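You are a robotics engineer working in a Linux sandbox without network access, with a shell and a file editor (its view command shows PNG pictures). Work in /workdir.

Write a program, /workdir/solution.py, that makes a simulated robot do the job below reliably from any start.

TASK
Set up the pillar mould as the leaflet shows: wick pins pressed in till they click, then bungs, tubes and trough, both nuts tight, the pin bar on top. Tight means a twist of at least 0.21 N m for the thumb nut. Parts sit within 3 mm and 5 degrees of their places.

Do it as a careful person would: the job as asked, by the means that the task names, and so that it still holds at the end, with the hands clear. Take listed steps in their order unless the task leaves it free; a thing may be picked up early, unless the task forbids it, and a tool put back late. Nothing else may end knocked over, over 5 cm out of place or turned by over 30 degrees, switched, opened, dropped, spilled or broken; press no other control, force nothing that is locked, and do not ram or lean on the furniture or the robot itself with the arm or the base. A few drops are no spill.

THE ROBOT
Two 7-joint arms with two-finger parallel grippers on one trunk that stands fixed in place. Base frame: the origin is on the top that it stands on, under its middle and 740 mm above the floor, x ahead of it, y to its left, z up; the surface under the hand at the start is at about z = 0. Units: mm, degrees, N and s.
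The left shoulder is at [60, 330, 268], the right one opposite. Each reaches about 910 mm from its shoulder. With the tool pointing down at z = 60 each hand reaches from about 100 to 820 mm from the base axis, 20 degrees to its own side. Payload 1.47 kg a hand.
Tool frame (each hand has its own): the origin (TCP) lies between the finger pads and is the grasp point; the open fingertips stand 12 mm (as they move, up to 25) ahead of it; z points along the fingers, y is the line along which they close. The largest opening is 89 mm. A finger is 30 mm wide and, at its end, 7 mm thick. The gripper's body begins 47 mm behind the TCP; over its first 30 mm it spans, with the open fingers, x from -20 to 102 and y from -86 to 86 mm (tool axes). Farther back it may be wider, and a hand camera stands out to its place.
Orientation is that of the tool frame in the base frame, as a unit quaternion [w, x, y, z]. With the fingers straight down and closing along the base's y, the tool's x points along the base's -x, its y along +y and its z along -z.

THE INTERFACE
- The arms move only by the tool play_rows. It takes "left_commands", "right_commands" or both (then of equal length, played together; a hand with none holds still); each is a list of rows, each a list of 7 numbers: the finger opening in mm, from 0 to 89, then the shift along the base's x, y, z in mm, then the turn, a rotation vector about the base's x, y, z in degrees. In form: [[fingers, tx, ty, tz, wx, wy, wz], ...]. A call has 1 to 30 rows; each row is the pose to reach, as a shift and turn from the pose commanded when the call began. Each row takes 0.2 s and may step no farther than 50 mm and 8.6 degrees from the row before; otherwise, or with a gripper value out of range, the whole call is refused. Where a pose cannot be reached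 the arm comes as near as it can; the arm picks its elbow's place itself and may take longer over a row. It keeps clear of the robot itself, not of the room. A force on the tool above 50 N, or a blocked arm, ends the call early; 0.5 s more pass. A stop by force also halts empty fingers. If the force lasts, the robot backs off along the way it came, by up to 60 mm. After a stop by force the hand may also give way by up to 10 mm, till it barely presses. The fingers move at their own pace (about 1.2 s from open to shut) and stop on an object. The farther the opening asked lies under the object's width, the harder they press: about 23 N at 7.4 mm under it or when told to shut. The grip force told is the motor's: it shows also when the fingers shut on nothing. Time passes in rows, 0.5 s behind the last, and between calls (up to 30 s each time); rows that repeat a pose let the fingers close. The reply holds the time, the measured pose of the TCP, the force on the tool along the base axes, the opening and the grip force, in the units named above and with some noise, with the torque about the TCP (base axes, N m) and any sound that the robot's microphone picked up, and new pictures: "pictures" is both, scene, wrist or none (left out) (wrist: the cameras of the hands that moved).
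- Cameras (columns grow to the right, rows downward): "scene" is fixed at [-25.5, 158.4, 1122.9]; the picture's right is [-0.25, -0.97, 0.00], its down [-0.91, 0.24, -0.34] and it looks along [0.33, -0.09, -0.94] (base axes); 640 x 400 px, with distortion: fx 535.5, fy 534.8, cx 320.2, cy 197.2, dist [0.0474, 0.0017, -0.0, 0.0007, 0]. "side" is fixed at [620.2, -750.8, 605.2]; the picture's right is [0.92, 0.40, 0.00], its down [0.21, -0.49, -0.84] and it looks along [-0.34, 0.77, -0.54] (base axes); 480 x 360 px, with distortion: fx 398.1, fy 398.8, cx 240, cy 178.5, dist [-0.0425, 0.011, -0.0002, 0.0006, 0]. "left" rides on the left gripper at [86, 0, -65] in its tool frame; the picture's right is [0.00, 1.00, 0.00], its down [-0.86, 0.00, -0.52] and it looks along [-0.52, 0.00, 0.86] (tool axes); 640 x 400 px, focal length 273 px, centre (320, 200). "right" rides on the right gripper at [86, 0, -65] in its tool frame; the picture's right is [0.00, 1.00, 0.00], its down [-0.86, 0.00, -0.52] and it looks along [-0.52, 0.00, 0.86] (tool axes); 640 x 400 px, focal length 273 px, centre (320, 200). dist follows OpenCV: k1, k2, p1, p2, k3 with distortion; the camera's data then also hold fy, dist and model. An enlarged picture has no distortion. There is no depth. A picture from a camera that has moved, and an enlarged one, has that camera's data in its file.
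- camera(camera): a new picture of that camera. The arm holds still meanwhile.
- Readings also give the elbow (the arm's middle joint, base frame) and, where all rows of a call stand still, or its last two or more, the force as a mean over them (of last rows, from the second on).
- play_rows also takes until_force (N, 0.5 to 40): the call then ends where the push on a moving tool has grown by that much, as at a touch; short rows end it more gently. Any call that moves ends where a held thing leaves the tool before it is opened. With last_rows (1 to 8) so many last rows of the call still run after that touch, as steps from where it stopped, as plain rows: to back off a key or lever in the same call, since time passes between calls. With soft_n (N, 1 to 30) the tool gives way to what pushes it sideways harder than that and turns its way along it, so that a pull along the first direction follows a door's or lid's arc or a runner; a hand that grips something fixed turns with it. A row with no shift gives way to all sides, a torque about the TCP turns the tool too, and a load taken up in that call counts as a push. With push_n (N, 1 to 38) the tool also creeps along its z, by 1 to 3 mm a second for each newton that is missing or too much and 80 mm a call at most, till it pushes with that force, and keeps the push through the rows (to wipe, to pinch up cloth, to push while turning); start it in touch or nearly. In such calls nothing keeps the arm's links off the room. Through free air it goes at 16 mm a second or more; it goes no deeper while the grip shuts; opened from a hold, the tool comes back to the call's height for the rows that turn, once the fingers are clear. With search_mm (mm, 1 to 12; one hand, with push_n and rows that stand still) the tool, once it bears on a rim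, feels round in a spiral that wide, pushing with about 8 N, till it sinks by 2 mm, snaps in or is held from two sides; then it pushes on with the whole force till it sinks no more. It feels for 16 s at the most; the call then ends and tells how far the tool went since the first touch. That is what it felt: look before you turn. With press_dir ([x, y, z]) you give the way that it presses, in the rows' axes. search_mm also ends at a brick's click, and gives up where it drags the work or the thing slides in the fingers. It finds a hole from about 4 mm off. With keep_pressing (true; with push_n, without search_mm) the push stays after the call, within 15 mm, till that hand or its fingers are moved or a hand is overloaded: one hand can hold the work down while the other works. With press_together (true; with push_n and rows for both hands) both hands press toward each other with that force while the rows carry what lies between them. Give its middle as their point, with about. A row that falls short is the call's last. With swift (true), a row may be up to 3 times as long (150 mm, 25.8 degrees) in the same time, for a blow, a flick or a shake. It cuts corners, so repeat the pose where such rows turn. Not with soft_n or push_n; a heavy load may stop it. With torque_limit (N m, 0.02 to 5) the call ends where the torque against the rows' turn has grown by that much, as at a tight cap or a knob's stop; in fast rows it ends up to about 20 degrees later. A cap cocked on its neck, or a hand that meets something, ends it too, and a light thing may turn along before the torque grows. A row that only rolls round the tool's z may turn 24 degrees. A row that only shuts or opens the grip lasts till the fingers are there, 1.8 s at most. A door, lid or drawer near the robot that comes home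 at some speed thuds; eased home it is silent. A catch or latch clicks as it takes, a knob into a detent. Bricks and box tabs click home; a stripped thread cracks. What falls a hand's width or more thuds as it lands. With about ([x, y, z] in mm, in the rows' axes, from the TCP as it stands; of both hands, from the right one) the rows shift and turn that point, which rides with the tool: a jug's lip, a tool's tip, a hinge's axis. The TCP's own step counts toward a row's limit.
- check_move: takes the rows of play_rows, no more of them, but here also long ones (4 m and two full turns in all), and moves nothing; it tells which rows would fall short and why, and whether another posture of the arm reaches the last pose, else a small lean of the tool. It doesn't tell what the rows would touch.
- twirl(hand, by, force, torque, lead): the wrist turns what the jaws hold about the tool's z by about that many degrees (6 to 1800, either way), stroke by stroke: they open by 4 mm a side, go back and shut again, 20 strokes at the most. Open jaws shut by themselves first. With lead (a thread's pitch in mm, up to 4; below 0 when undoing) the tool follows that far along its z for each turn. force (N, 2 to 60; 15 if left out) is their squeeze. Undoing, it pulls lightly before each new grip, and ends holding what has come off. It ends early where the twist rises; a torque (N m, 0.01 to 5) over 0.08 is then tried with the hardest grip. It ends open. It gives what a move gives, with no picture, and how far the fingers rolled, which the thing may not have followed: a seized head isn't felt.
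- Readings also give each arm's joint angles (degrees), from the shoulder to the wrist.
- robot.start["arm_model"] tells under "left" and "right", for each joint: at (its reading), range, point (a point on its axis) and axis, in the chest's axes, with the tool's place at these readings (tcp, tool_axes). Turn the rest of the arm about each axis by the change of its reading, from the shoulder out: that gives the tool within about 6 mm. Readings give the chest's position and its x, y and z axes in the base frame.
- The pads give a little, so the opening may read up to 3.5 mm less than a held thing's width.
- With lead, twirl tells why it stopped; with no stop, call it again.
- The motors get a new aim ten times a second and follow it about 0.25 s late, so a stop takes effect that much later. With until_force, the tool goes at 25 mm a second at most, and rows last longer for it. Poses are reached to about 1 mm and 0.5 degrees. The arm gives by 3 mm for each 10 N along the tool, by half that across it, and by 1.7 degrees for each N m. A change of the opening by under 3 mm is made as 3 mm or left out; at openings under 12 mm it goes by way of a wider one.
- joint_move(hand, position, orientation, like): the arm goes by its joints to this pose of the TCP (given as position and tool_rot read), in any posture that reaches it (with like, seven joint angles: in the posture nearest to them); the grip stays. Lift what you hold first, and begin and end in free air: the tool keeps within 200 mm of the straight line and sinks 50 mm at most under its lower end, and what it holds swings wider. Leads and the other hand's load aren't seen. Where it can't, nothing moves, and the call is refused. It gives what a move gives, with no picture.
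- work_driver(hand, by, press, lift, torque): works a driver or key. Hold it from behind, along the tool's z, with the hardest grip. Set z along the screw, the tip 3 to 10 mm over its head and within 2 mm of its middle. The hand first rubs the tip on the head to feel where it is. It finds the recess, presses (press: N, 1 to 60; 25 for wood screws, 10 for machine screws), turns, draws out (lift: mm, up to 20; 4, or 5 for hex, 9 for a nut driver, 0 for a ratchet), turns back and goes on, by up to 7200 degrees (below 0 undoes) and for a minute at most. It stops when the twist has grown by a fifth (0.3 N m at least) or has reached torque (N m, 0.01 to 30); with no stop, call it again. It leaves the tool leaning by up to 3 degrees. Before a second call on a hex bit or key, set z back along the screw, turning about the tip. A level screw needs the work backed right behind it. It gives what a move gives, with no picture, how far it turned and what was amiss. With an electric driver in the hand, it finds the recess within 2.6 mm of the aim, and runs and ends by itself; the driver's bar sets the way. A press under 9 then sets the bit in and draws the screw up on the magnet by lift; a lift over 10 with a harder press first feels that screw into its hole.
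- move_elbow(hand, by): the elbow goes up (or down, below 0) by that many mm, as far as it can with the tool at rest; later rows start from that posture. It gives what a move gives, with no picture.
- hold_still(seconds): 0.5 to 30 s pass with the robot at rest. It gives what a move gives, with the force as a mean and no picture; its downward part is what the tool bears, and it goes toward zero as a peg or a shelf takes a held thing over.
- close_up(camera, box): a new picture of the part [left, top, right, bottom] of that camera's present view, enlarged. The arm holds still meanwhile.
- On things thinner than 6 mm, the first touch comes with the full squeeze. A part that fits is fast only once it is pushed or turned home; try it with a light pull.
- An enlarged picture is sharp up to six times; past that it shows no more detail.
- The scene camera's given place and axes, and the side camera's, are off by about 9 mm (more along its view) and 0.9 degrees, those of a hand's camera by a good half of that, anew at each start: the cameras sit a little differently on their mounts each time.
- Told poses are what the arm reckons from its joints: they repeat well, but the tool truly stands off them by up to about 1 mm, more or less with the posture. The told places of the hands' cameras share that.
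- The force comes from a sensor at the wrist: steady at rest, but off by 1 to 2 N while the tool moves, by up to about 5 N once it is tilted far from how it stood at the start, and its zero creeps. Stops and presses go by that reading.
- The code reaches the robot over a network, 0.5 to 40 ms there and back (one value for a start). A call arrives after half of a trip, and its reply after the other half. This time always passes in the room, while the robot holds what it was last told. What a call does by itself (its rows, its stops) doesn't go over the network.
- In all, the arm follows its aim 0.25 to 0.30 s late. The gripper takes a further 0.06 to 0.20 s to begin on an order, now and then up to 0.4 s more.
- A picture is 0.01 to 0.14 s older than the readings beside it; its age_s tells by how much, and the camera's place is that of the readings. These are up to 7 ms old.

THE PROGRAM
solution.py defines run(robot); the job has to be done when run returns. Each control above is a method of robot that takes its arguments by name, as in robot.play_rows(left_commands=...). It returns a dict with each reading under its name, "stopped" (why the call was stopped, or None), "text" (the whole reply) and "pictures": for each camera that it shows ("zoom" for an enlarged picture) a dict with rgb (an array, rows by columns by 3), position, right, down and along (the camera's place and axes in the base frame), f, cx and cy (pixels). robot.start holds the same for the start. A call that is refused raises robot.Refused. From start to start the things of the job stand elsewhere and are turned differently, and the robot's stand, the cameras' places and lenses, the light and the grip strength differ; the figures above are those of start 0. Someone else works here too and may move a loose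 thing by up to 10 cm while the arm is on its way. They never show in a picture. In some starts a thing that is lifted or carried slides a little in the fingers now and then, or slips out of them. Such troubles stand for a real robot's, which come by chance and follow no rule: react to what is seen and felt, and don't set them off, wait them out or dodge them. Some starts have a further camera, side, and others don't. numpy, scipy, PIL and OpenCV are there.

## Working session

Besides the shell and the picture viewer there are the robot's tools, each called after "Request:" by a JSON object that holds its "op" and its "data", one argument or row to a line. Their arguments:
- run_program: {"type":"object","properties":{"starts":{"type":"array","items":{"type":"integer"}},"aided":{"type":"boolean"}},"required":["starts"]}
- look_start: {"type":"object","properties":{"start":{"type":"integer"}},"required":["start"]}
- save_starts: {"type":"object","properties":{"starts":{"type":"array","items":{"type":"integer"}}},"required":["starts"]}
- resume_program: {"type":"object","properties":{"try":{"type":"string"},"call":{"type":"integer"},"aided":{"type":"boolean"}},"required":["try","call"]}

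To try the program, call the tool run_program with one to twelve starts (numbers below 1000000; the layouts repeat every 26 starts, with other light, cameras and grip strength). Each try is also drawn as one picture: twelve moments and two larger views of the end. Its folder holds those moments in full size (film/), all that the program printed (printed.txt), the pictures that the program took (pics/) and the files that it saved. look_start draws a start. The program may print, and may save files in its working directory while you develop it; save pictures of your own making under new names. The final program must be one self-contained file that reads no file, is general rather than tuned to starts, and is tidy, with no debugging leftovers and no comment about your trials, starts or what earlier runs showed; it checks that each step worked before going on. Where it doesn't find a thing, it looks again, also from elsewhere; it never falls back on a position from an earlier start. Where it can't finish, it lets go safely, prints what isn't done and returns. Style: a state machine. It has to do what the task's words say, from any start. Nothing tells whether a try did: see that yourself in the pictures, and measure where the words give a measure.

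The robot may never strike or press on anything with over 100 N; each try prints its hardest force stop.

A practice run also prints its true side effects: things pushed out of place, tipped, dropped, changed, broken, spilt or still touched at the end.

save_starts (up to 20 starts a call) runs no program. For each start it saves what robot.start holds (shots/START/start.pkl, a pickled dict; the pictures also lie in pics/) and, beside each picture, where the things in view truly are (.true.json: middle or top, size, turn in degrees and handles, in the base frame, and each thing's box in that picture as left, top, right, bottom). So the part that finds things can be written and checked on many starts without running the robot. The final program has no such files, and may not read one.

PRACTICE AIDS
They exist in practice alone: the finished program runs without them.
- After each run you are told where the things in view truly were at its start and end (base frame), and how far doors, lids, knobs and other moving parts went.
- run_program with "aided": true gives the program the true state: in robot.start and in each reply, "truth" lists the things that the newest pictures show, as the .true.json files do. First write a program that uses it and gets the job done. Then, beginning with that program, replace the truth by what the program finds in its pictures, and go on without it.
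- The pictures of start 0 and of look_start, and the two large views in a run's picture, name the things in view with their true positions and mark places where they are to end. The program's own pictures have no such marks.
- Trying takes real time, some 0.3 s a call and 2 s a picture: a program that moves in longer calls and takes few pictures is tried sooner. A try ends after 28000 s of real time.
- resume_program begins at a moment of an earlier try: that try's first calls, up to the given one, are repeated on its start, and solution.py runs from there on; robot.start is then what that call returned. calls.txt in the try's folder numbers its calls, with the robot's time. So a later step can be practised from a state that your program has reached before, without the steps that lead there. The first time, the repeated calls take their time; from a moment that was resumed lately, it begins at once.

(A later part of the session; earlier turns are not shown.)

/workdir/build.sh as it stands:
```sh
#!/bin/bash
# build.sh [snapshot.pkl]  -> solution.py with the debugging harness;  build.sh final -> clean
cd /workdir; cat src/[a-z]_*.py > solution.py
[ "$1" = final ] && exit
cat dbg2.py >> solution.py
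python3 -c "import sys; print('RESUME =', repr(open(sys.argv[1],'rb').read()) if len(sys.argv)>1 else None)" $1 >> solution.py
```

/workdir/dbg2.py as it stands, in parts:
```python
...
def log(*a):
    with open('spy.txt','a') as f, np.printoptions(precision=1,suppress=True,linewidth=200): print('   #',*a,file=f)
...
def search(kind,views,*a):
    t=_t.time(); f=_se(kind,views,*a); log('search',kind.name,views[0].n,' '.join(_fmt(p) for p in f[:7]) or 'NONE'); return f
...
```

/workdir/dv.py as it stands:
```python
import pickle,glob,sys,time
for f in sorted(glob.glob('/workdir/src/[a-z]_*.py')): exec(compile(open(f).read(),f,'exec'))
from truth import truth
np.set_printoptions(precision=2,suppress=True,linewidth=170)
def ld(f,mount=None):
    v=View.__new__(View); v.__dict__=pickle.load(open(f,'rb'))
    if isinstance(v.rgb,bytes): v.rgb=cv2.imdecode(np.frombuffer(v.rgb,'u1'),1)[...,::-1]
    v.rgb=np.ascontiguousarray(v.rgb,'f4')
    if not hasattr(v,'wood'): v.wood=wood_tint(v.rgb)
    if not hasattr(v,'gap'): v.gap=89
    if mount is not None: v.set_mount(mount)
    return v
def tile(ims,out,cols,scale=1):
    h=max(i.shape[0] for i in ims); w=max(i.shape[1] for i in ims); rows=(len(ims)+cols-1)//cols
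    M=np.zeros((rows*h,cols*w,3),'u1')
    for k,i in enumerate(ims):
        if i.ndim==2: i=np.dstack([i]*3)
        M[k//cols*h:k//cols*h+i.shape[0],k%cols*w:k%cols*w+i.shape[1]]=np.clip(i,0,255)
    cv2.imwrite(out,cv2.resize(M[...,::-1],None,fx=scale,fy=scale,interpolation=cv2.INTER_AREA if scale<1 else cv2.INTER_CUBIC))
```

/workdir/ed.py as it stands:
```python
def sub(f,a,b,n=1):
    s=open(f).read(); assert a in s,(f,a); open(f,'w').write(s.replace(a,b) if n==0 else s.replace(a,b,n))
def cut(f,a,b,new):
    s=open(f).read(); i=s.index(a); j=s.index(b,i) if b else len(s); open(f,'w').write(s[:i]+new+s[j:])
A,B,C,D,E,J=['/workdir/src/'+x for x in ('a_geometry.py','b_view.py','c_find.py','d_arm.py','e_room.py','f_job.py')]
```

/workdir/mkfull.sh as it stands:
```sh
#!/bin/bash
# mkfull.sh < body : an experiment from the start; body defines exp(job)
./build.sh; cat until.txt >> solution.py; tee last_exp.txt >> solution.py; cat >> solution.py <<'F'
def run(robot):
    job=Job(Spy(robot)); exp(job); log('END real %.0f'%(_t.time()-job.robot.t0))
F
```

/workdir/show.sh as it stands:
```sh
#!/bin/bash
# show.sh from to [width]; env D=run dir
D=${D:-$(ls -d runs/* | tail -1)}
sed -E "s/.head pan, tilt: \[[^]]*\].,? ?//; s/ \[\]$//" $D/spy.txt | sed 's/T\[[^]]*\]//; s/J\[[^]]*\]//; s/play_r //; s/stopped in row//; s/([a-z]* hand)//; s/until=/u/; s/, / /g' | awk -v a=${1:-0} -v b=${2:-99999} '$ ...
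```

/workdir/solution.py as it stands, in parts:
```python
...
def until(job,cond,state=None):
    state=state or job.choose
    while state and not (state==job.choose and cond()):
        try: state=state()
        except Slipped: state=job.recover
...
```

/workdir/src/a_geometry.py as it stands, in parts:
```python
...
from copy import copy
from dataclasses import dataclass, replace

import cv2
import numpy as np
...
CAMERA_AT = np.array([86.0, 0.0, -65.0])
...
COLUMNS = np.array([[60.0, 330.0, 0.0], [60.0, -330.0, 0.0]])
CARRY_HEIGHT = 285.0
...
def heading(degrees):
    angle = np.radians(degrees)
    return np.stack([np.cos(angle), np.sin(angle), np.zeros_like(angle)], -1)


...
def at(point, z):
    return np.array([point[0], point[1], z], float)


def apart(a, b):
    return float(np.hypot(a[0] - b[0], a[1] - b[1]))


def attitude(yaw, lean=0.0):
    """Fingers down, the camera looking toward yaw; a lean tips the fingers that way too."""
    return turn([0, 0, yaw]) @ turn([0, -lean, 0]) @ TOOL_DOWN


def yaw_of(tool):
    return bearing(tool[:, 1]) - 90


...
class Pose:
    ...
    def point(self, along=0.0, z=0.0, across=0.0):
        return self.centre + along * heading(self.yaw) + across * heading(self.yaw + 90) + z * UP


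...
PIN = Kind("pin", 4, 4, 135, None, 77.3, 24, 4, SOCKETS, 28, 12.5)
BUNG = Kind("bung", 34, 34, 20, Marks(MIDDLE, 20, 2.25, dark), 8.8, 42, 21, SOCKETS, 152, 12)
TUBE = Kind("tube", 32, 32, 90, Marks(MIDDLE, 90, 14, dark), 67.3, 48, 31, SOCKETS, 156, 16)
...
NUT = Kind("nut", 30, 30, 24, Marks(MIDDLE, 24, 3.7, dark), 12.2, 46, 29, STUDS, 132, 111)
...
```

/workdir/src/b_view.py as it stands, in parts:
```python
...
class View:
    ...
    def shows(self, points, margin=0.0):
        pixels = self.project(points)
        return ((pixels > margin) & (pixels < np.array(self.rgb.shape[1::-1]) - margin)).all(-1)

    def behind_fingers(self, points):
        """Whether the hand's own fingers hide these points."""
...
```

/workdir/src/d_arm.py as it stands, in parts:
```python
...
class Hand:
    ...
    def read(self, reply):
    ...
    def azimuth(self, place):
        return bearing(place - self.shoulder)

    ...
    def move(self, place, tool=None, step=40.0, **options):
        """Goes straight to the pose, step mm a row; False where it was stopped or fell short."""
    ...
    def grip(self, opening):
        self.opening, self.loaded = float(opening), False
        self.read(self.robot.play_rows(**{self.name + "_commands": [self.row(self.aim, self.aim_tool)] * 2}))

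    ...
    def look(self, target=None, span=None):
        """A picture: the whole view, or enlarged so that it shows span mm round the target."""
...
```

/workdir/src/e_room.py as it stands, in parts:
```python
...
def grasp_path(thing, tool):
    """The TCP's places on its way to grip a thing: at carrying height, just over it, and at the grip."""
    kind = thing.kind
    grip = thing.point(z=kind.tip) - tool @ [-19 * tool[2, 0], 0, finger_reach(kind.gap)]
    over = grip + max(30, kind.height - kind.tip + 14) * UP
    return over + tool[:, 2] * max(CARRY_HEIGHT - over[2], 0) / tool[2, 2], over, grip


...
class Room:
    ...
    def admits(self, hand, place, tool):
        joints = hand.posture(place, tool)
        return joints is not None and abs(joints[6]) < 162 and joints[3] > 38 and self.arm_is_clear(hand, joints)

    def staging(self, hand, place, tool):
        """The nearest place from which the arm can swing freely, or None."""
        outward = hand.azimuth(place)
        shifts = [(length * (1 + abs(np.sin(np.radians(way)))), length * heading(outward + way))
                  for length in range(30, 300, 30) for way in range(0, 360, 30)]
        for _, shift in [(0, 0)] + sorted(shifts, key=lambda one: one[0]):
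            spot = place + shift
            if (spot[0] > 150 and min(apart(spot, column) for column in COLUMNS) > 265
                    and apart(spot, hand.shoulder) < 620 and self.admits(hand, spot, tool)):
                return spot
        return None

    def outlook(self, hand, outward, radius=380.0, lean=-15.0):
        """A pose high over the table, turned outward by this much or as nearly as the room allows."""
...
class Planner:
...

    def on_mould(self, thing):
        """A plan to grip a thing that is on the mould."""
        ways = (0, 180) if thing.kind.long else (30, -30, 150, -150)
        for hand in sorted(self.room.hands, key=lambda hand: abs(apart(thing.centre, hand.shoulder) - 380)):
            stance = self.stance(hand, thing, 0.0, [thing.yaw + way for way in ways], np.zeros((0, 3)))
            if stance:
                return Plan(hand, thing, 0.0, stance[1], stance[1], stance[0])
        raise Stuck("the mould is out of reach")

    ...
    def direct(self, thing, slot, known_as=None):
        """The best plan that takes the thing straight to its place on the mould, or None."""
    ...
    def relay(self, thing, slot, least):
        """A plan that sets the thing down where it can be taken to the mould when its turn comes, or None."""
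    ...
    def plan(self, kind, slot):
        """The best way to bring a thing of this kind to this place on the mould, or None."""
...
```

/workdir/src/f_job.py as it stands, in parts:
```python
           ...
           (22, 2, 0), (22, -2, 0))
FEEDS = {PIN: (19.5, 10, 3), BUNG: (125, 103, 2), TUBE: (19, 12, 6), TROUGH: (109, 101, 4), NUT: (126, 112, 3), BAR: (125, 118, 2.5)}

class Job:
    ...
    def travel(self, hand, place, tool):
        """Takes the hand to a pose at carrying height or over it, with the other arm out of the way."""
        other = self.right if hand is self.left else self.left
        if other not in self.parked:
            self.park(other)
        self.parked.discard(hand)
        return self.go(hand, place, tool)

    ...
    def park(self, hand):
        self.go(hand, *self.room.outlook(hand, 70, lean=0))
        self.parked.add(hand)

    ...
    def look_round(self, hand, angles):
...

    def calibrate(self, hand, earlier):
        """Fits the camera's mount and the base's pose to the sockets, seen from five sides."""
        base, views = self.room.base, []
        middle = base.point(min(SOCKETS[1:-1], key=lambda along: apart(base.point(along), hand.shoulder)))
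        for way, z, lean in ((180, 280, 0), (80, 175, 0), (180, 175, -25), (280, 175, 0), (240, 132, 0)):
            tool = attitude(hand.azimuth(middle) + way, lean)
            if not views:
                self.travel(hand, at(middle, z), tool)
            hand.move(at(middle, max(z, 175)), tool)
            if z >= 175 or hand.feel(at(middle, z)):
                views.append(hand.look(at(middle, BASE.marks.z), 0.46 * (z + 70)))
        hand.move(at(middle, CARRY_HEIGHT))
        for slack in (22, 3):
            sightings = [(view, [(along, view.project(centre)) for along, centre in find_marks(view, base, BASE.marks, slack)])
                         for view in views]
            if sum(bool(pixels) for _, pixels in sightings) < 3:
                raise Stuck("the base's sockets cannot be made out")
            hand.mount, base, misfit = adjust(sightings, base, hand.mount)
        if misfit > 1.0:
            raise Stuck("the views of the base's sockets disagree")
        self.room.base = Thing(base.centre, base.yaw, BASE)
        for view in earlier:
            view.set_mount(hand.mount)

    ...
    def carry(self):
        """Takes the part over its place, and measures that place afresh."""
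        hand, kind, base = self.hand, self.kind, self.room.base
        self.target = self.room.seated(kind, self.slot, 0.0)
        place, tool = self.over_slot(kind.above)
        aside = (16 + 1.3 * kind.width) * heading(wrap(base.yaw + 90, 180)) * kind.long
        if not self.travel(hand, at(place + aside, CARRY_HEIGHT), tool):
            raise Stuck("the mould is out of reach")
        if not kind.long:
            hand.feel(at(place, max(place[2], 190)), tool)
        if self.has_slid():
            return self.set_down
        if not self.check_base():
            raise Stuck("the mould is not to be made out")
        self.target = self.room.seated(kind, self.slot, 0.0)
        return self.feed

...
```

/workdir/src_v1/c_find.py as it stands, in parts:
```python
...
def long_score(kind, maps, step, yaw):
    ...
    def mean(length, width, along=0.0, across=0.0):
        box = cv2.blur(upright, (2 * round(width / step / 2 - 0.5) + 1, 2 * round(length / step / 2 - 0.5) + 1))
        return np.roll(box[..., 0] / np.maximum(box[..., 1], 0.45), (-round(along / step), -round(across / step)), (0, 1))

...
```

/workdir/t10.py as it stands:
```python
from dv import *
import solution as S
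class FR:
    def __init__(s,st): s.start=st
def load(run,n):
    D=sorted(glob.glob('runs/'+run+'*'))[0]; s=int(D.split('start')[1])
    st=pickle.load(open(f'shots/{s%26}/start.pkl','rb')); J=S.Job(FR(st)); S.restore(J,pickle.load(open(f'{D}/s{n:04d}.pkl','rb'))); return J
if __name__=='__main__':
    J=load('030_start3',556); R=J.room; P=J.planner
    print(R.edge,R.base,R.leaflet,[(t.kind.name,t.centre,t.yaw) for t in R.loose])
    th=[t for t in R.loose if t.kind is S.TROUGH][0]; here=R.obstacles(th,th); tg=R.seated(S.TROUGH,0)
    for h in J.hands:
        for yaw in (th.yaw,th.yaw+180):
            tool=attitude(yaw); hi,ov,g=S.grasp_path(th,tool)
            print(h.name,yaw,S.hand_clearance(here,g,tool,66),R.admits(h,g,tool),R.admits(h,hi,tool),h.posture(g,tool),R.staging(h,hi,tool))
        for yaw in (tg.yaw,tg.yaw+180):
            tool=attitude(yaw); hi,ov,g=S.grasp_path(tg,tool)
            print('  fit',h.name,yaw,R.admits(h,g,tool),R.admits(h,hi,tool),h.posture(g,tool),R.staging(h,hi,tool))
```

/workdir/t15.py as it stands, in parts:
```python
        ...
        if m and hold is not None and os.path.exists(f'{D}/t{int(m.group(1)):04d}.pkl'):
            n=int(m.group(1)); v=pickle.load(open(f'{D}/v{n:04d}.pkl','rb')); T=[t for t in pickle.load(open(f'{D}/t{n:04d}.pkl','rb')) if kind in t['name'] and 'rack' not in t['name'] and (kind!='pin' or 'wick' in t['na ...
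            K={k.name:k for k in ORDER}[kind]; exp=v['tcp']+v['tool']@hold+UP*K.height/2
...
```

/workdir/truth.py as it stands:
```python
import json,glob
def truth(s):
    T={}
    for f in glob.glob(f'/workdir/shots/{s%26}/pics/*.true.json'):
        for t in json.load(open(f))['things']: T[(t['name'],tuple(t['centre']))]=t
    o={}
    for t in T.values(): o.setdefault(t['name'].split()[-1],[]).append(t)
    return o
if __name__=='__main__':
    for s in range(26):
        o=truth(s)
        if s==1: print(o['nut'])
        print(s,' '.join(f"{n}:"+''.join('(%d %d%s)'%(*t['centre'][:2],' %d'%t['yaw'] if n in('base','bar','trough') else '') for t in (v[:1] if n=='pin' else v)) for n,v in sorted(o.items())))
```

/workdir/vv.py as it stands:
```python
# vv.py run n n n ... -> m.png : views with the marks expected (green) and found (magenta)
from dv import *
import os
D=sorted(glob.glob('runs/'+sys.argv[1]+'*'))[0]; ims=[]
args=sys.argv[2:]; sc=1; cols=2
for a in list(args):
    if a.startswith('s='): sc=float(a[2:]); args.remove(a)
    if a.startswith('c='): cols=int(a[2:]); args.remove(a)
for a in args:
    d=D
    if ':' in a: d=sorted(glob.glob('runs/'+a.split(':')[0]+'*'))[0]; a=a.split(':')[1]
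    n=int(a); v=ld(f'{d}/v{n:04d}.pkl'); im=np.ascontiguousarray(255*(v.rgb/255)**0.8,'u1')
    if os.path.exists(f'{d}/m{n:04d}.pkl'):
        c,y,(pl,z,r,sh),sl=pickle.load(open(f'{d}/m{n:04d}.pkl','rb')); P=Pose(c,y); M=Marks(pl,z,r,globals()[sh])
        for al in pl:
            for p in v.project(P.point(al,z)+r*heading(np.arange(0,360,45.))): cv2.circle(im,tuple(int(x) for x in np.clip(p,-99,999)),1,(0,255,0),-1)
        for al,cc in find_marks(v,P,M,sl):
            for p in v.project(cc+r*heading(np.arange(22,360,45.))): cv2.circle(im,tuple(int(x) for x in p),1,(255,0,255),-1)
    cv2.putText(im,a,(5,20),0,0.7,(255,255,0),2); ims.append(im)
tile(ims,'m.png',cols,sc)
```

View /workdir/m.png

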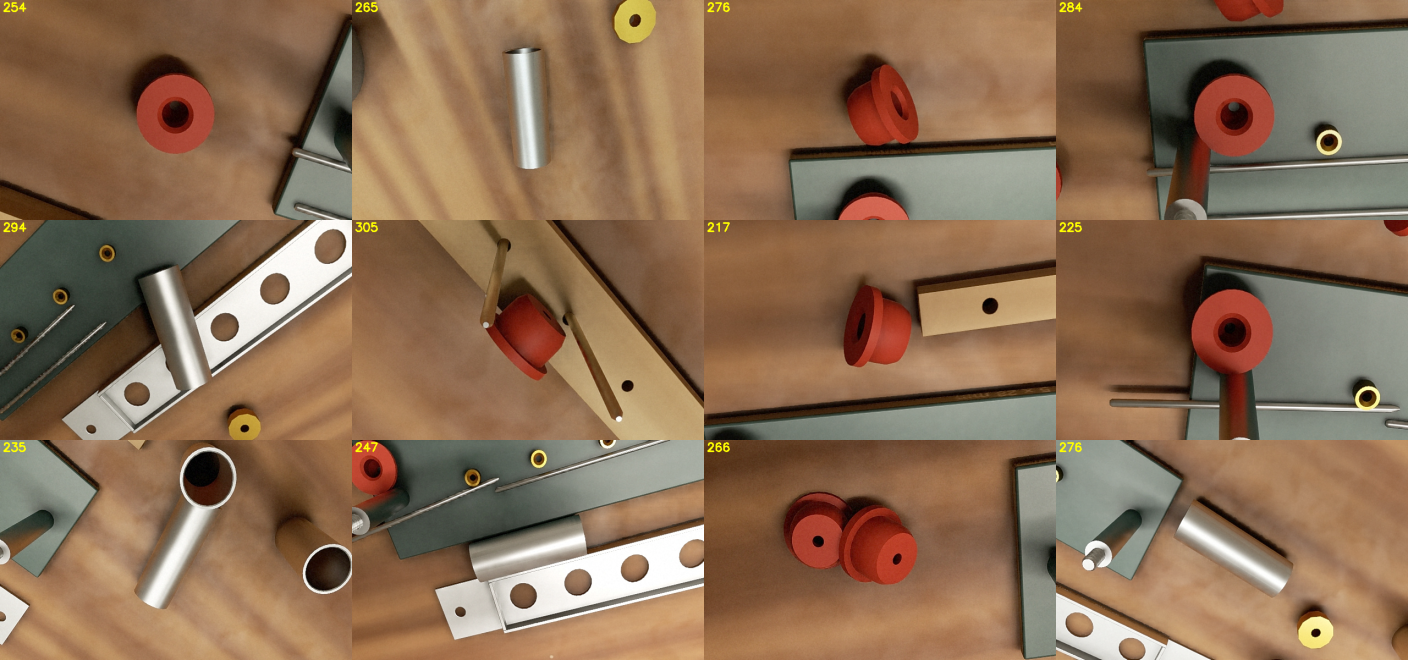

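```bash
cd /workdir && python3 vv.py 038_start30 188 194 707 708 038_start28:539 038_start37:266 s=0.7 c=3; D=runs/038_start30 ./show.sh 700 712 140;  D=runs/038_start37 ./show.sh 438 450 260
```

```text
   # marks 700 r11.6 -100:0.1,0.5 -50:-0.2,0.2 0:-0.4,-0.0 50:-0.8,0.0
701 r t1091.9 [226.0 -146.9 55.7] F[0.2 0.2 -1.9]  g51.8 
702 r t1093.7 [225.5 -147.0 284.4] F[0.0 0.1 -2.4]  g51.8 
   # hold [ 0.7 -0.5 26.1] 180.02
   # > lift -> carry
703 r t1094.5 [246.2 -124.1 285.4] F[0.4 0.3 -1.7]  g51.8 
704 joint_ r t1096.7 [421.4 -90.2 285.5] F[0.4 0.2 -1.7]  g51.8 
705 hold_s r secon=0.5 t1097.7 [420.2 -90.1 284.8] F[0.1 0.2 -1.9]  g51.8 
   # marks 706 r11.6 -100:-0.2,0.8 -50:-0.3,0.1 0:-0.1,0.0 50:-0.2,-0.2
   # marks 707 r14 NONE
   # search base 708 NONE
   # marks 709 r14 NONE
   # search base 710 NONE
711 r u3 t1106.2 [421.5 -90.4 135.5] F[0.0 0.2 -1.9]  g51.8 
712 r u3 t1110.2 [422.4 -90.0 63.1] F[0.4 0.1 -1.9]  g51.8  [' 17 : TOUCH']
438 l t706.4 [327.4 53.2 285.4] F[0.0 -0.5 0.4]  g24.0 
   # > let_go -> choose
   # PLAN bung 100.0 left (14.0 241.5 0 0.0) lean 30.0 yaw 60 135 room 14.0 spot (135.3 75.9 0 89.7) real 1139
   # > choose -> approach
439 joint_ l t708.5 [184.8 -2.8 285.5] F[0.6 0.5 -0.5]  g24.0 
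440 hold_s r secon=0.5 t709.5 [189.8 -687.4 380.3] F[0.3 -0.4 -0.8]  g24.0 
441 l t711.1 [34.0 81.3 285.0] F[0.5 0.0 -0.1]  g24.0  ["left hand out of reach approached as far as the arm can: row 5 (row 5: the arm would meet the robot's body; short by 21.0 mm and 0.0 degrees)"]
   # > approach -> choose
   # PLAN bung 100.0 left (14.0 241.5 0 0.0) lean 40.0 yaw 120 135 room 9.0 spot (135.3 75.9 0 89.7) real 1146
   # > choose -> approach
442 l t713.8 [182.2 65.2 284.6] F[0.6 0.1 -0.1]  g24.0 
443 joint_ l t715.4 [165.6 57.1 285.3] F[0.3 -0.1 -0.9]  g24.0 
444 hold_s r secon=0.5 t716.4 [189.9 -687.4 380.3] F[0.3 -0.6 -0.6]  g24.0 
445 l t717.5 [108.2 76.2 285.1] F[0.3 -0.1 -0.9]  g24.0 
446 l t718.9 [108.4 76.2 285.0] F[0.4 -0.1 -0.9]  g42.0 
   # search bung 447 (12.5 235.5 0 0.0)
   # > approach -> grasp
448 check_ l ["left hand would fall short: row 2 3 (row 2: the arm would meet the robot's body; short by 22.0 mm and 0.0 degrees; no clear posture reaches the last pose from here)"]
   # > grasp -> choose
   # > choose -> look_again
449 l t720.9 [165.7 57.4 284.8] F[0.2 -0.4 -0.8]  g42.0 
450 joint_ l t723.7 [326.7 598.9 379.8] F[0.6 -0.2 -0.1]  g42.0 
```

View /workdir/m.png

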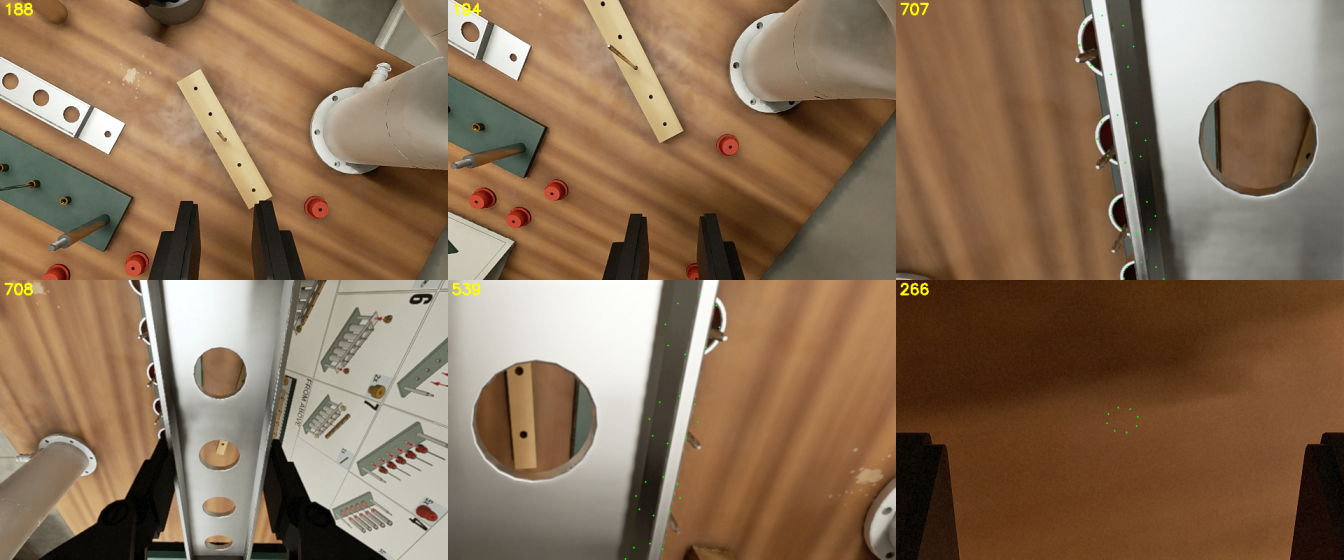

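```bash
cd /workdir && python3 - <<'F'
from ed import *
sub(C,"box[..., 0] / np.maximum(box[..., 1], 0.45)","box[..., 0] / (0.3 + 0.7 * np.maximum(box[..., 1], 0.45))")
sub(J,"(16 + 1.3 * kind.width)","(20 + 2 * kind.width)")
sub(J,"BUNG: (125, 103, 2)","BUNG: (134, 103, 2)")
sub(E,"""                    and apart(spot, hand.shoulder) < 620 and self.admits(hand, spot, tool)):""",
"""                    and apart(spot, hand.shoulder) < 620
                    and all(self.admits(hand, place + share * shift, tool) for share in (1, 0.7, 0.5, 0.3)[:1 + 3 * np.any(shift)])):""")
sub(E,"    def on_mould(self, thing):",'''    def vantages(self, place):
        """The hand and up to three of its poses from which to see this place from well apart."""
        choices = []
        for hand in sorted(self.room.hands, key=lambda hand: abs(apart(place, hand.shoulder) - 330)):
            poses = []
            for yaw in hand.azimuth(place) + 180 + np.arange(-140, 141, 20):
                for back in (110, 220, 10):
                    spot, tool = at(place - back * heading(yaw), CARRY_HEIGHT), attitude(yaw)
                    sight = np.linspace(place, spot + tool @ CAMERA_AT, 12)
                    if (min(apart(point, column) for point in sight for column in COLUMNS) > 65
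                            and min(apart(spot, column) for column in COLUMNS) > 200 and self.room.admits(hand, spot, tool)
                            and self.room.staging(hand, spot, tool) is not None):
                        poses.append((yaw, spot, tool))
                        break
            for trio in combinations(poses, 3):
                spread = min(trio[1][0] - trio[0][0], trio[2][0] - trio[1][0], 80)
                choices.append((spread - 0.02 * max(abs(apart(one[1], hand.shoulder) - 380) for one in trio), hand, trio))
            if choices and max(choice[0] for choice in choices) > 50:
                break
        _, hand, trio = max(choices, key=lambda choice: choice[0], default=(0, None, ()))
        return hand, [one[1:] for one in trio]

    def on_mould(self, thing):''')
sub(A,"from dataclasses import dataclass, replace\n","from dataclasses import dataclass, replace\nfrom itertools import combinations\n")
sub(J,"    def calibrate(self",'''    def view_round(self, place, span):
        """Enlarged pictures of a place from three sides."""
        hand, poses = self.planner.vantages(place)
        return [hand.look(place, span) for pose in poses if self.travel(hand, *pose)]

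    def calibrate(self''')
F
cat > t20.py <<'F'
from t10 import *
J=load('038_start37',438); R=J.room; t=time.time()
for p in ([330,50,0],[8,244,0],[500,480,0],[700,-258,0],[200,-330,0],[130,0,0],[300,640,0],[-76,108,0]):
    h,ps=J.planner.vantages(np.array(p,float)); print(p,h and h.name,[(x[:2].round(),round(yaw_of(T))) for x,T in ps],'%.1f'%(time.time()-t))
p=J.planner.plan(S.BUNG,100.0); print(p.hand.name,p.lean,p.yaw,p.room); tool=attitude(p.yaw,p.lean); hi=S.grasp_path(p.thing,tool)[0]; print(hi,R.staging(p.hand,hi,tool))
F
./build.sh; python3 t20.py
```

```text
[330, 50, 0] left [(array([221.,  62.]), -6), (array([300., -56.]), 74), (array([437.,  76.]), -166)] 0.1
[8, 244, 0] left [(array([-13., 136.]), 79), (array([114.,  51.]), -241), (array([213., 165.]), -201)] 0.2
[500, 480, 0] left [(array([443., 386.]), 59), (array([502., 490.]), -101), (array([397., 520.]), -21)] 0.4
[700, -258, 0] right [(array([ 624., -338.]), 46), (array([ 706., -266.]), -234), (array([ 704., -249.]), -114)] 0.8
[200, -330, 0] right [(array([ 238., -547.]), -260), (array([ 310., -330.]), -180), (array([ 239., -113.]), -100)] 0.9
[130, 0, 0] right [(array([240.,  -4.]), -182), (array([132.,  10.]), -102), (array([121.,   4.]), -22)] 1.1
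[300, 640, 0] left [(array([304., 530.]), -268), (array([397., 589.]), -208), (array([ 85., 593.]), 12)] 1.2
[-76, 108, 0] left [(array([-85., 112.]), -21), (array([129.,  28.]), -201), (array([ 34., 105.]), -181)] 1.6
left 40.0 120 8.987878665543573
[109.32  76.4  285.  ] [166.05  56.87 285.  ]
```

```bash
cd /workdir && python3 - <<'F'
from ed import *
cut(E,"    def vantages(self","    def on_mould(",'''    def vantages(self, place):
        """A hand, and three of its poses from which it sees this place from well apart."""
        best = (0.0, None, ())
        for hand in sorted(self.room.hands, key=lambda hand: abs(apart(place, hand.shoulder) - 330)):
            poses = []
            for yaw, back in product(hand.azimuth(place) + 180 + np.arange(-140, 141, 20), (110, 200, 20)):
                spot, tool = at(place - back * heading(yaw), CARRY_HEIGHT), attitude(yaw)
                eye = spot + tool @ CAMERA_AT
                if (min(apart(point, column) for point in np.linspace(place, eye, 12) for column in COLUMNS) > 65
                        and min(apart(spot, column) for column in COLUMNS) > 200 and np.hypot(*spot[:2]) > 150
                        and self.room.admits(hand, spot, tool) and self.room.staging(hand, spot, tool) is not None):
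                    poses.append((spot, tool, eye, abs(back - 110) + 0.1 * abs(apart(spot, hand.shoulder) - 380)))
            for trio in combinations(poses, 3):
                spread = min(250, *(apart(a[2], b[2]) for a, b in combinations(trio, 2))) - 0.2 * sum(one[3] for one in trio)
                best = max(best, (spread, hand, [one[:2] for one in trio]), key=lambda choice: choice[0])
            if best[0] > 190:
                break
        return best[1:]

''')
sub(A,"import combinations","import combinations, product")
F
./mkfull.sh <<'F'
def exp(job):
    R=job.room; rng=np.random.default_rng(int(job.robot.start['left_position'][0]*10)); until(job,lambda:True,job.survey)
    P=job.planner; done=[]; listed=[np.array(t['centre']) for t in job.robot.start['truth'] if t['name']=='wick pin']
    def truth():
        T={}
        for t in job.robot.camera(camera='scene')['truth']: T[t['name'],tuple(t['centre'])]=t
        return T
    rec=[]
    for kind in (PIN,PIN,PIN,NUT,BUNG,TUBE,NUT,BUNG,TUBE):
        plan=None; slot=kind.slots[rng.integers(len(kind.slots))]
        for th in [t for t in R.loose if t.kind is kind and (kind is not PIN or not listed or min(apart(t.centre,c) for c in listed)<15)]:
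            plan=P.direct(th,slot) or (kind is NUT and P.relay(th,slot,2))
            if plan: break
        if not plan: continue
        job.plan,job.hand,job.kind,job.slot=plan,plan.hand,kind,slot; h=job.hand
        try:
            s=job.approach
            while s in (job.approach,job.grasp,job.lift): s=s()
            if s not in (job.carry,job.set_down): continue
            h.loaded=False
            tgt=at(R.base.point(job.slot),285); a=R.staging(h,h.aim,h.aim_tool); h.move(a); way=(tgt-h.aim)*rng.uniform(0.05,0.8)
            n=max(3,int(np.linalg.norm(way)/40)+1); rows=[[h.opening if k<n-1 else 60.0,*map(float,way*k/n),0,0,0] for k in range(1,n+1)]+[[60.0,*map(float,way),0,0,0]]*3
            h.opening=60.0; h.read(job.robot.play_rows(**{h.name+'_commands':rows})); h.aim=h.place; h.aim_tool=h.tool
            log('NOTE drop',kind.name,h.place)
        except Slipped: log('NOTE real slip',kind.name,h.place)
        place=at(h.place,0); h.grip(89); h.move(at(h.aim,285))
        if kind in (PIN,NUT):
            vs=job.view_round(place,150); rec.append((kind.name,place,[v.n for v in vs]))
    views=[]
    for hand in job.hands:
        job.travel(hand,*R.outlook(hand,70)); views+=job.look_round(hand,(70,28,-15,-42,-75))
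    T={}
    for v in views:
        for t in _p.load(open(f't{v.n:04d}.pkl','rb')): T[t['name'],tuple(t['centre'])]=t
    for t in T.values():
        if t.get('tilt',0)>8 and t['centre'][2]>-5:
            c=np.array(t['centre'],float)+rng.uniform(-10,10,3)*[1,1,0]
            vs=job.view_round(at(c,10),{'bung':55,'mould tube':90}.get(t['name'],100)); rec.append((t,c,[v.n for v in vs])); log('NOTE fallen',t,rec[-1][2])
    for p in search(NUT,views,np.array([300.,R.edge-625,0]),(380,640),0.4)[:2]:
        vs=job.view_round(at(p.centre,10),55); rec.append(('nutc',p.centre,[v.n for v in vs]))
    job.park(job.left); job.park(job.right)
    _p.dump(([v.n for v in views],list(T.values()),rec,job.snapshot('x')),open('drop.pkl','wb'))
F
python3 t20.py | head -8
```

```text
[330, 50, 0] left [(array([239., -11.]), 34), (array([375., -51.]), -246), (array([395., 139.]), -126)] 0.3
[8, 244, 0] None [] 0.4
[500, 480, 0] left [(array([443., 386.]), 59), (array([583., 408.]), -221), (array([397., 520.]), -21)] 0.7
[700, -258, 0] right [(array([ 624., -338.]), 46), (array([ 719., -263.]), -194), (array([ 608., -197.]), -34)] 1.2
[200, -330, 0] right [(array([ 255., -425.]), -240), (array([ 400., -330.]), -180), (array([ 255., -235.]), -120)] 1.3
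[130, 0, 0] right [(array([182., -97.]), -242), (array([330.,  -7.]), -182), (array([188.,  93.]), -122)] 1.4
[300, 640, 0] left [(array([308., 440.]), -268), (array([397., 589.]), -208), (array([105., 598.]), 12)] 1.5
[-76, 108, 0] None [] 1.7
```

Request:
{"op": "run_program", "data": {
  "starts": [53,54,59,62,64,66],
  "aided": true
}}

```text
start 53: the program ran to its end; ended at 526 s after 353 calls; force stops 0; side effects: none; picture: runs/039_start53/film.png
truly, at the start (base frame, mm): mould base middle [337.0, -126.0, 63.0], turned -88.0 degrees; bung middle [344.0, 147.0, 10.0], turned 65.0 degrees; mould tube middle [342.0, -572.0, 45.0], turned -28.0 degrees; bung middle [493.0, 337.0, 10.0], turned 61.0 degrees; mould tube middle [118.0, -154.0, 45.0], turned 142.0 degrees; bung middle [465.0, 249.0, 10.0], turned 50.0 degrees; mould tube middle [409.0, -354.0, 45.0], turned 60.0 degrees; bung middle [151.0, -77.0, 10.0], turned -18.0 degrees; mould tube middle [287.0, -458.0, 45.0], turned 16.0 degrees; bung middle [404.0, 361.0, 10.0], turned -131.0 degrees; mould tube middle [222.0, -347.0, 45.0], turned -137.0 degrees; pouring trough middle [218.0, -100.0, 8.0], turned -91.0 degrees; pin bar middle [445.0, -89.0, 8.0], turned -87.0 degrees; wick pin middle [150.0, 226.0, 74.0], turned 82.0 degrees; wick pin middle [145.0, 186.0, 74.0], turned 82.0 degrees; wick pin middle [134.0, 107.0, 74.0], turned 82.0 degrees
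truly, at the end (base frame, mm): mould base middle [337.0, -126.0, 63.0], turned -88.0 degrees; bung middle [342.0, 146.0, 10.0], turned 65.0 degrees; mould tube middle [406.0, -311.0, 16.0], turned 124.0 degrees; bung middle [463.0, -290.0, 14.0], turned 169.0 degrees; mould tube middle [118.0, -154.0, 45.0], turned 142.0 degrees; bung middle [467.0, 253.0, 10.0], turned 54.0 degrees; mould tube middle [410.0, -355.0, 45.0], turned 59.0 degrees; bung middle [151.0, -77.0, 10.0], turned -18.0 degrees; mould tube middle [284.0, -369.0, 16.0], turned 170.0 degrees; bung middle [367.0, 147.0, 14.0], turned 87.0 degrees; mould tube middle [222.0, -347.0, 45.0], turned -137.0 degrees; pouring trough middle [218.0, -100.0, 8.0], turned -91.0 degrees; pin bar middle [444.0, -89.0, 8.0], turned -88.0 degrees; wick pin middle [149.0, 227.0, 74.0], turned 83.0 degrees; wick pin middle [304.0, -55.0, 17.0], turned 9.0 degrees; wick pin middle [143.0, 150.0, 74.0], turned 83.0 degrees

start 54: the program ran to its end; ended at 553 s after 373 calls; force stops 0; side effects: none; picture: runs/039_start54/film.png
truly, at the start (base frame, mm): mould base middle [362.0, 229.0, 63.0], turned -87.0 degrees; bung middle [93.0, 477.0, 10.0], turned -92.0 degrees; mould tube middle [230.0, -156.0, 45.0], turned 92.0 degrees; bung middle [509.0, 605.0, 10.0], turned 147.0 degrees; mould tube middle [336.0, -72.0, 45.0], turned -174.0 degrees; bung middle [129.0, 550.0, 10.0], turned 57.0 degrees; mould tube middle [506.0, -119.0, 45.0], turned 80.0 degrees; bung middle [389.0, 575.0, 10.0], turned -19.0 degrees; mould tube middle [377.0, -146.0, 45.0], turned -42.0 degrees; bung middle [405.0, 653.0, 10.0], turned -124.0 degrees; mould tube middle [290.0, -186.0, 45.0],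 turned 113.0 degrees; pouring trough middle [158.0, 80.0, 8.0], turned -78.0 degrees; pin bar middle [459.0, 177.0, 8.0], turned 97.0 degrees; wick pin middle [269.0, 566.0, 74.0], turned 86.0 degrees; wick pin middle [266.0, 526.0, 74.0], turned 86.0 degrees; wick pin middle [265.0, 484.0, 74.0], turned 86.0 degrees
truly, at the end (base frame, mm): mould base middle [362.0, 229.0, 63.0], turned -87.0 degrees; bung middle [93.0, 477.0, 10.0], turned -92.0 degrees; mould tube middle [230.0, -156.0, 45.0], turned 92.0 degrees; bung middle [509.0, 605.0, 10.0], turned 147.0 degrees; mould tube middle [336.0, -72.0, 45.0], turned -174.0 degrees; bung middle [129.0, 550.0, 10.0], turned 57.0 degrees; mould tube middle [492.0, -160.0, 16.0], turned 11.0 degrees; bung middle [391.0, 581.0, 10.0], turned -15.0 degrees; mould tube middle [192.0, 124.0, 16.0], turned 12.0 degrees; bung middle [370.0, 560.0, 14.0], turned 92.0 degrees; mould tube middle [290.0, -186.0, 45.0], turned 113.0 degrees; pouring trough middle [158.0, 80.0, 8.0], turned -78.0 degrees; pin bar middle [459.0, 177.0, 8.0], turned 97.0 degrees; wick pin middle [294.0, 360.0, 2.0], turned 2.0 degrees; wick pin middle [351.0, 206.0, 14.0], turned 11.0 degrees; wick pin middle [343.0, 308.0, 14.0], turned 16.0 degrees

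start 59: the program ran to its end; ended at 605 s after 412 calls; force stops 0; side effects: none; picture: runs/039_start59/film.png
truly, at the start (base frame, mm): mould base middle [336.0, -109.0, 63.0], turned -89.0 degrees; bung middle [402.0, 115.0, 10.0], turned 67.0 degrees; mould tube middle [317.0, -405.0, 45.0], turned -56.0 degrees; bung middle [455.0, 211.0, 10.0], turned -143.0 degrees; mould tube middle [233.0, -320.0, 45.0], turned -52.0 degrees; bung middle [279.0, 328.0, 10.0], turned -8.0 degrees; mould tube middle [425.0, -304.0, 45.0], turned -82.0 degrees; bung middle [382.0, 300.0, 10.0], turned -82.0 degrees; mould tube middle [442.0, -253.0, 45.0], turned -7.0 degrees; bung middle [128.0, 173.0, 10.0], turned 20.0 degrees; mould tube middle [529.0, -365.0, 45.0], turned 154.0 degrees; pouring trough middle [135.0, -67.0, 8.0], turned 95.0 degrees; pin bar middle [435.0, -62.0, 8.0], turned 94.0 degrees; wick pin middle [270.0, 268.0, 74.0], turned 86.0 degrees; wick pin middle [268.0, 228.0, 74.0], turned 86.0 degrees; wick pin middle [268.0, 186.0, 74.0], turned 86.0 degrees
truly, at the end (base frame, mm): mould base middle [336.0, -109.0, 63.0], turned -89.0 degrees; bung middle [402.0, 115.0, 10.0], turned 67.0 degrees; mould tube middle [267.0, -453.0, 16.0], turned -58.0 degrees; bung middle [455.0, 211.0, 10.0], turned -143.0 degrees; mould tube middle [233.0, -320.0, 45.0], turned -52.0 degrees; bung middle [338.0, 531.0, 12.0], turned -41.0 degrees; mould tube middle [399.0, -119.0, 20.0], turned -11.0 degrees; bung middle [397.0, 150.0, 10.0], turned 136.0 degrees; mould tube middle [442.0, -253.0, 45.0], turned -7.0 degrees; bung middle [128.0, 173.0, 10.0], turned 20.0 degrees; mould tube middle [402.0, -360.0, 16.0], turned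 26.0 degrees; pouring trough middle [135.0, -67.0, 8.0], turned 95.0 degrees; pin bar middle [435.0, -62.0, 8.0], turned 94.0 degrees; wick pin middle [302.0, 116.0, 2.0], turned 161.0 degrees; wick pin middle [280.0, -30.0, 2.0], turned -1.0 degrees; wick pin middle [310.0, 9.0, 14.0], turned -175.0 degrees

start 62: the program crashed; ended at 465 s after 316 calls; force stops 1, the hardest at 50 N; side effects: none; picture: runs/039_start62/film.png
truly, at the start (base frame, mm): mould base middle [348.0, 58.0, 63.0], turned -82.0 degrees; bung middle [155.0, 373.0, 10.0], turned -117.0 degrees; mould tube middle [461.0, 189.0, 45.0], turned -79.0 degrees; bung middle [401.0, 482.0, 10.0], turned -27.0 degrees; mould tube middle [374.0, -362.0, 45.0], turned -24.0 degrees; bung middle [92.0, 179.0, 10.0], turned -121.0 degrees; mould tube middle [211.0, -266.0, 45.0], turned -153.0 degrees; bung middle [480.0, 492.0, 10.0], turned -150.0 degrees; mould tube middle [250.0, -181.0, 45.0], turned -159.0 degrees; bung middle [396.0, 406.0, 10.0], turned -159.0 degrees; mould tube middle [376.0, -181.0, 45.0], turned -130.0 degrees; pouring trough middle [228.0, 80.0, 8.0], turned -89.0 degrees; pin bar middle [464.0, -166.0, 8.0], turned 95.0 degrees; wick pin middle [262.0, 545.0, 74.0], turned 79.0 degrees; wick pin middle [255.0, 505.0, 74.0], turned 79.0 degrees; wick pin middle [250.0, 464.0, 74.0], turned 79.0 degrees
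truly, at the end (base frame, mm): mould base middle [348.0, 58.0, 63.0], turned -82.0 degrees; bung middle [155.0, 373.0, 10.0], turned -117.0 degrees; mould tube middle [461.0, 189.0, 45.0], turned -79.0 degrees; bung middle [24.0, 717.0, 10.0], turned -39.0 degrees; mould tube middle [374.0, -362.0, 45.0], turned -24.0 degrees; bung middle [92.0, 179.0, 10.0], turned -121.0 degrees; mould tube middle [211.0, -266.0, 45.0], turned -153.0 degrees; bung middle [568.0, 613.0, 10.0], turned -94.0 degrees; mould tube middle [246.0, -115.0, 16.0], turned -89.0 degrees; bung middle [396.0, 402.0, 10.0], turned -161.0 degrees; mould tube middle [375.0, -177.0, 45.0], turned -135.0 degrees; pouring trough middle [228.0, 80.0, 8.0], turned -89.0 degrees; pin bar middle [464.0, -166.0, 8.0], turned 95.0 degrees; wick pin middle [303.0, 261.0, 13.0], turned 157.0 degrees; wick pin middle [269.0, 272.0, 8.0], turned 53.0 degrees; wick pin middle [299.0, 305.0, 2.0], turned 176.0 degrees
Traceback (most recent call last):
  File "solution.py", line 1466, in run
    job=Job(Spy(robot)); exp(job); log('END real %.0f'%(_t.time()-job.robot.t0))
                         ~~~^^^^^
  File "solution.py", line 1460, in exp
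    vs=job.view_round(at(c,10),{'bung':55,'mould tube':90}.get(t['name'],100)); rec.append((t,c,[v.n for v in vs])); log('NOTE fallen',t,rec[-1][2])
  File "solution.py", line 975, in view_round
    return [hand.look(place, span) for pose in poses if self.travel(hand, *pose)]
                                                        ~~~~~~~~~~~^^^^^^^^^^^^^
  File "solution.py", line 915, in travel
    return self.go(hand, place, tool)
           ~~~~~~~^^^^^^^^^^^^^^^^^^^
  File "solution.py", line 932, in go
    return self.leg(hand, hand.move, place, tool)
           ~~~~~~~~^^^^^^^^^^^^^^^^^^^^^^^^^^^^^^
  File "solution.py", line 937, in leg
    raise Stuck("the arm met something on its way")
<run_path>.Stuck: the arm met something on its way

start 64: the program ran to its end; ended at 500 s after 342 calls; force stops 0; side effects: none; picture: runs/039_start64/film.png
truly, at the start (base frame, mm): mould base middle [323.0, -8.0, 63.0], turned -90.0 degrees; bung middle [71.0, 71.0, 10.0], turned -147.0 degrees; mould tube middle [332.0, -387.0, 45.0], turned -96.0 degrees; bung middle [400.0, 372.0, 10.0], turned 79.0 degrees; mould tube middle [275.0, -249.0, 45.0], turned -102.0 degrees; bung middle [421.0, 108.0, 10.0], turned 67.0 degrees; mould tube middle [517.0, -355.0, 45.0], turned -44.0 degrees; bung middle [428.0, 201.0, 10.0], turned 176.0 degrees; mould tube middle [164.0, -251.0, 45.0], turned 16.0 degrees; bung middle [448.0, 436.0, 10.0], turned -65.0 degrees; mould tube middle [110.0, -71.0, 45.0], turned -83.0 degrees; pouring trough middle [224.0, 20.0, 8.0], turned -88.0 degrees; pin bar middle [423.0, -98.0, 8.0], turned 83.0 degrees; wick pin middle [225.0, 411.0, 74.0], turned 107.0 degrees; wick pin middle [237.0, 372.0, 74.0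], turned 107.0 degrees; wick pin middle [252.0, 333.0, 74.0], turned 107.0 degrees
truly, at the end (base frame, mm): mould base middle [323.0, -8.0, 63.0], turned -90.0 degrees; bung middle [71.0, 71.0, 10.0], turned -147.0 degrees; mould tube middle [332.0, -387.0, 45.0], turned -96.0 degrees; bung middle [400.0, 372.0, 10.0], turned 79.0 degrees; mould tube middle [277.0, -87.0, 30.0], turned -59.0 degrees; bung middle [396.0, 76.0, 10.0], turned 84.0 degrees; mould tube middle [361.0, -180.0, 28.0], turned -144.0 degrees; bung middle [345.0, 36.0, 22.0], turned 170.0 degrees; mould tube middle [164.0, -251.0, 45.0], turned 16.0 degrees; bung middle [448.0, 436.0, 10.0], turned -65.0 degrees; mould tube middle [110.0, -71.0, 45.0], turned -83.0 degrees; pouring trough middle [224.0, 20.0, 8.0], turned -88.0 degrees; pin bar middle [423.0, -98.0, 8.0], turned 83.0 degrees; wick pin middle [352.0, 257.0, 4.0], turned 116.0 degrees; wick pin middle [350.0, 181.0, 13.0], turned 34.0 degrees; wick pin middle [313.0, 243.0, 2.0], turned 167.0 degrees

start 66: the program ran to its end; ended at 583 s after 395 calls; force stops 0; side effects: none; picture: runs/039_start66/film.png
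truly, at the start (base frame, mm): mould base middle [327.0, 69.0, 63.0], turned -89.0 degrees; bung middle [444.0, 469.0, 10.0], turned 162.0 degrees; mould tube middle [263.0, -171.0, 45.0], turned 179.0 degrees; bung middle [527.0, 374.0, 10.0], turned -61.0 degrees; mould tube middle [133.0, 40.0, 45.0], turned 161.0 degrees; bung middle [464.0, 289.0, 10.0], turned 106.0 degrees; mould tube middle [434.0, -186.0, 45.0], turned -18.0 degrees; bung middle [192.0, 377.0, 10.0], turned -92.0 degrees; mould tube middle [421.0, -353.0, 45.0], turned -160.0 degrees; bung middle [160.0, 288.0, 10.0], turned 16.0 degrees; mould tube middle [442.0, -98.0, 45.0], turned 76.0 degrees; pouring trough middle [235.0, 100.0, 8.0], turned -90.0 degrees; pin bar middle [436.0, 78.0, 8.0], turned 82.0 degrees; wick pin middle [355.0, 539.0, 74.0], turned 80.0 degrees; wick pin middle [347.0, 499.0, 74.0], turned 80.0 degrees; wick pin middle [342.0, 458.0, 74.0], turned 80.0 degrees
truly, at the end (base frame, mm): mould base middle [327.0, 69.0, 63.0], turned -89.0 degrees; bung middle [444.0, 469.0, 10.0], turned 162.0 degrees; mould tube middle [302.0, -159.0, 16.0], turned 77.0 degrees; bung middle [517.0, 733.0, 12.0], turned 66.0 degrees; mould tube middle [133.0, 40.0, 45.0], turned 161.0 degrees; bung middle [390.0, 107.0, 14.0], turned 64.0 degrees; mould tube middle [438.0, -184.0, 45.0], turned -14.0 degrees; bung middle [192.0, 377.0, 10.0], turned -92.0 degrees; mould tube middle [457.0, -309.0, 16.0], turned -107.0 degrees; bung middle [160.0, 288.0, 10.0], turned 16.0 degrees; mould tube middle [442.0, -98.0, 45.0], turned 76.0 degrees; pouring trough middle [235.0, 100.0, 8.0], turned -90.0 degrees; pin bar middle [437.0, 78.0, 8.0], turned 82.0 degrees; wick pin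 middle [299.0, 462.0, 2.0], turned 157.0 degrees; wick pin middle [310.0, 266.0, 11.0], turned 136.0 degrees; wick pin middle [315.0, 105.0, 19.0], turned -7.0 degrees
```

```bash
cd /workdir; tail -5 runs/039_start62/spy.txt | sed -E 's/T\[[^]]*\]//' | cut -c1-300; grep mount runs/039_start62/spy.txt | tail -1; for s in 53 54 59 62 64 66; do echo == $s; grep -E "NOTE (fallen|real)" runs/039_start$s/spy.txt | sed -E "s/'size': \[[^]]*\], //; s/, 'box': \[[^]]*\]//; s/, 'foot_top_z': \[[^]]*\]//; s/'(name|centre|yaw|tilt)': //g; s/   # NOTE //; s/fallen //; s/[{}',]//g; s/\.0//g" | tr '\n' ';'; echo; done
```

```text
312 hold_s r secon=0.5 t460.4 [190.0, -687.0, 380.0] F[0.1, -0.2, -0.7]  g88.9 J[-71, -18, 1, 110, 0, 88, 0]
313 close_ l
314 joint_ l t462.8 [632.1, 553.4, 284.7] F[0.0, -0.3, 0.2]  g88.9 J[-21, 29, -1, 68, 0, 83, -52]
315 hold_s r secon=0.5 t463.8 [190.1, -687.0, 380.0] F[0.0, -0.2, -0.7]  g88.9 J[-71, -18, 1, 110, 0, 88, 0]
316 play_r l t464.7 [650.6, 560.7, 285.5] F[-2.0, -0.8, 0.4]  g88.9 J[-21, 35, 0, 59, 0, 86, -52] ['stopped in row 1 (left hand): the force on the tool passed its limit at 50 N (the readings are from after the stop); the commanded pose is now the measured one']
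   # mount [ 1.8  4.8  1.3  0.4 -0.3 -0.7] (347.6 57.3 0 97.5) 724.0
== 53
mould tube [406 -311 16] 124 90 [283 286 289];bung [463 -290 14] 169 107 [292 295 298];mould tube [284 -369 16] 170 90 [302 306 310];bung [367 147 14] 87 107 [316 319 322];wick pin [304 -55 17] 9 93 [327 330 333];
== 54
mould tube [492 -160 16] 11 90 [294 297 300];mould tube [192 124 16] 12 90 [305 308 312];bung [370 560 14] 92 107 [316 319 322];wick pin [294 360 2] 2 90 [325 328 331];wick pin [351 206 14] 11 90 [334 337 340];wick pin [343 308 14] 16 90 [343 346 349];
== 59
mould tube [267 -453 16] -58 90 [305 308 311];bung [338 531 12] -41 81 [317 321 324];mould tube [399 -119 20] -11 95 [329 332 335];bung [397 150 10] 136 180 [340 343 346];mould tube [402 -360 16] 26 90 [351 354 357];wick pin [302 116 2] 161 90 [362 365 368];wick pin [280 -30 2] -1 90 [373 376 379];wick pin [310 9 14] -175 90 [384 387 390];
== 62
real slip tube [ 375.7 -180.9  132.4];
== 64
mould tube [277 -87 30] -59 87 [276 279 282];mould tube [361 -180 28] -144 91 [285 288 291];wick pin [352 257 4] 116 92 [296 299 302];wick pin [350 181 13] 34 81 [305 308 311];wick pin [313 243 2] 167 90 [314 317 320];
== 66
mould tube [302 -159 16] 77 90 [307 310 313];bung [517 733 12] 66 158 [318 321 324];bung [390 107 14] 64 107 [327 330 333];mould tube [457 -309 16] -107 90 [338 341 344];wick pin [299 462 2] 157 90 [349 352 355];wick pin [310 266 11] 136 82 [358 361 364];wick pin [315 105 19] -7 95 [367 370 373];
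```

```bash
cd /workdir && cat > t21.py <<'F'
from dv import *
ims=[]
for s in (53,54,59,62,64,66):
    D=f'runs/039_start{s}'; ns=[int(l.split()[0]) for l in open(D+'/spy.txt') if ' camera ' in l][:10]
    vs=[ld(f'{D}/v{n:04d}.pkl') for n in ns]; L=[]
    for v in vs:
        c,p=v.plan(np.array([330.,100,0]),(620,950),4.0); un=~v.shows(p)|v.behind_fingers(p); L.append(np.ma.array(c,mask=np.repeat(un[...,None],3,-1)))
    m=np.ma.median(np.ma.array(L),axis=0).filled(0)[::-1,::-1]; im=np.ascontiguousarray(255*(m/255)**0.8,'u1')
    for x in (-200,0,200,400,600,700,800): cv2.putText(im,str(x),(2,int((950-x)/4)),0,0.4,(255,255,0)); cv2.line(im,(0,int((950-x)/4)),(30,int((950-x)/4)),(255,255,0))
    for y in (-600,-300,0,300,600): cv2.putText(im,str(y),(int((1050-y)/4),305),0,0.4,(255,255,0))
    ims.append(im)
tile(ims,'m.png',3,1)
F
python3 t21.py
```

```text
(no output)
```

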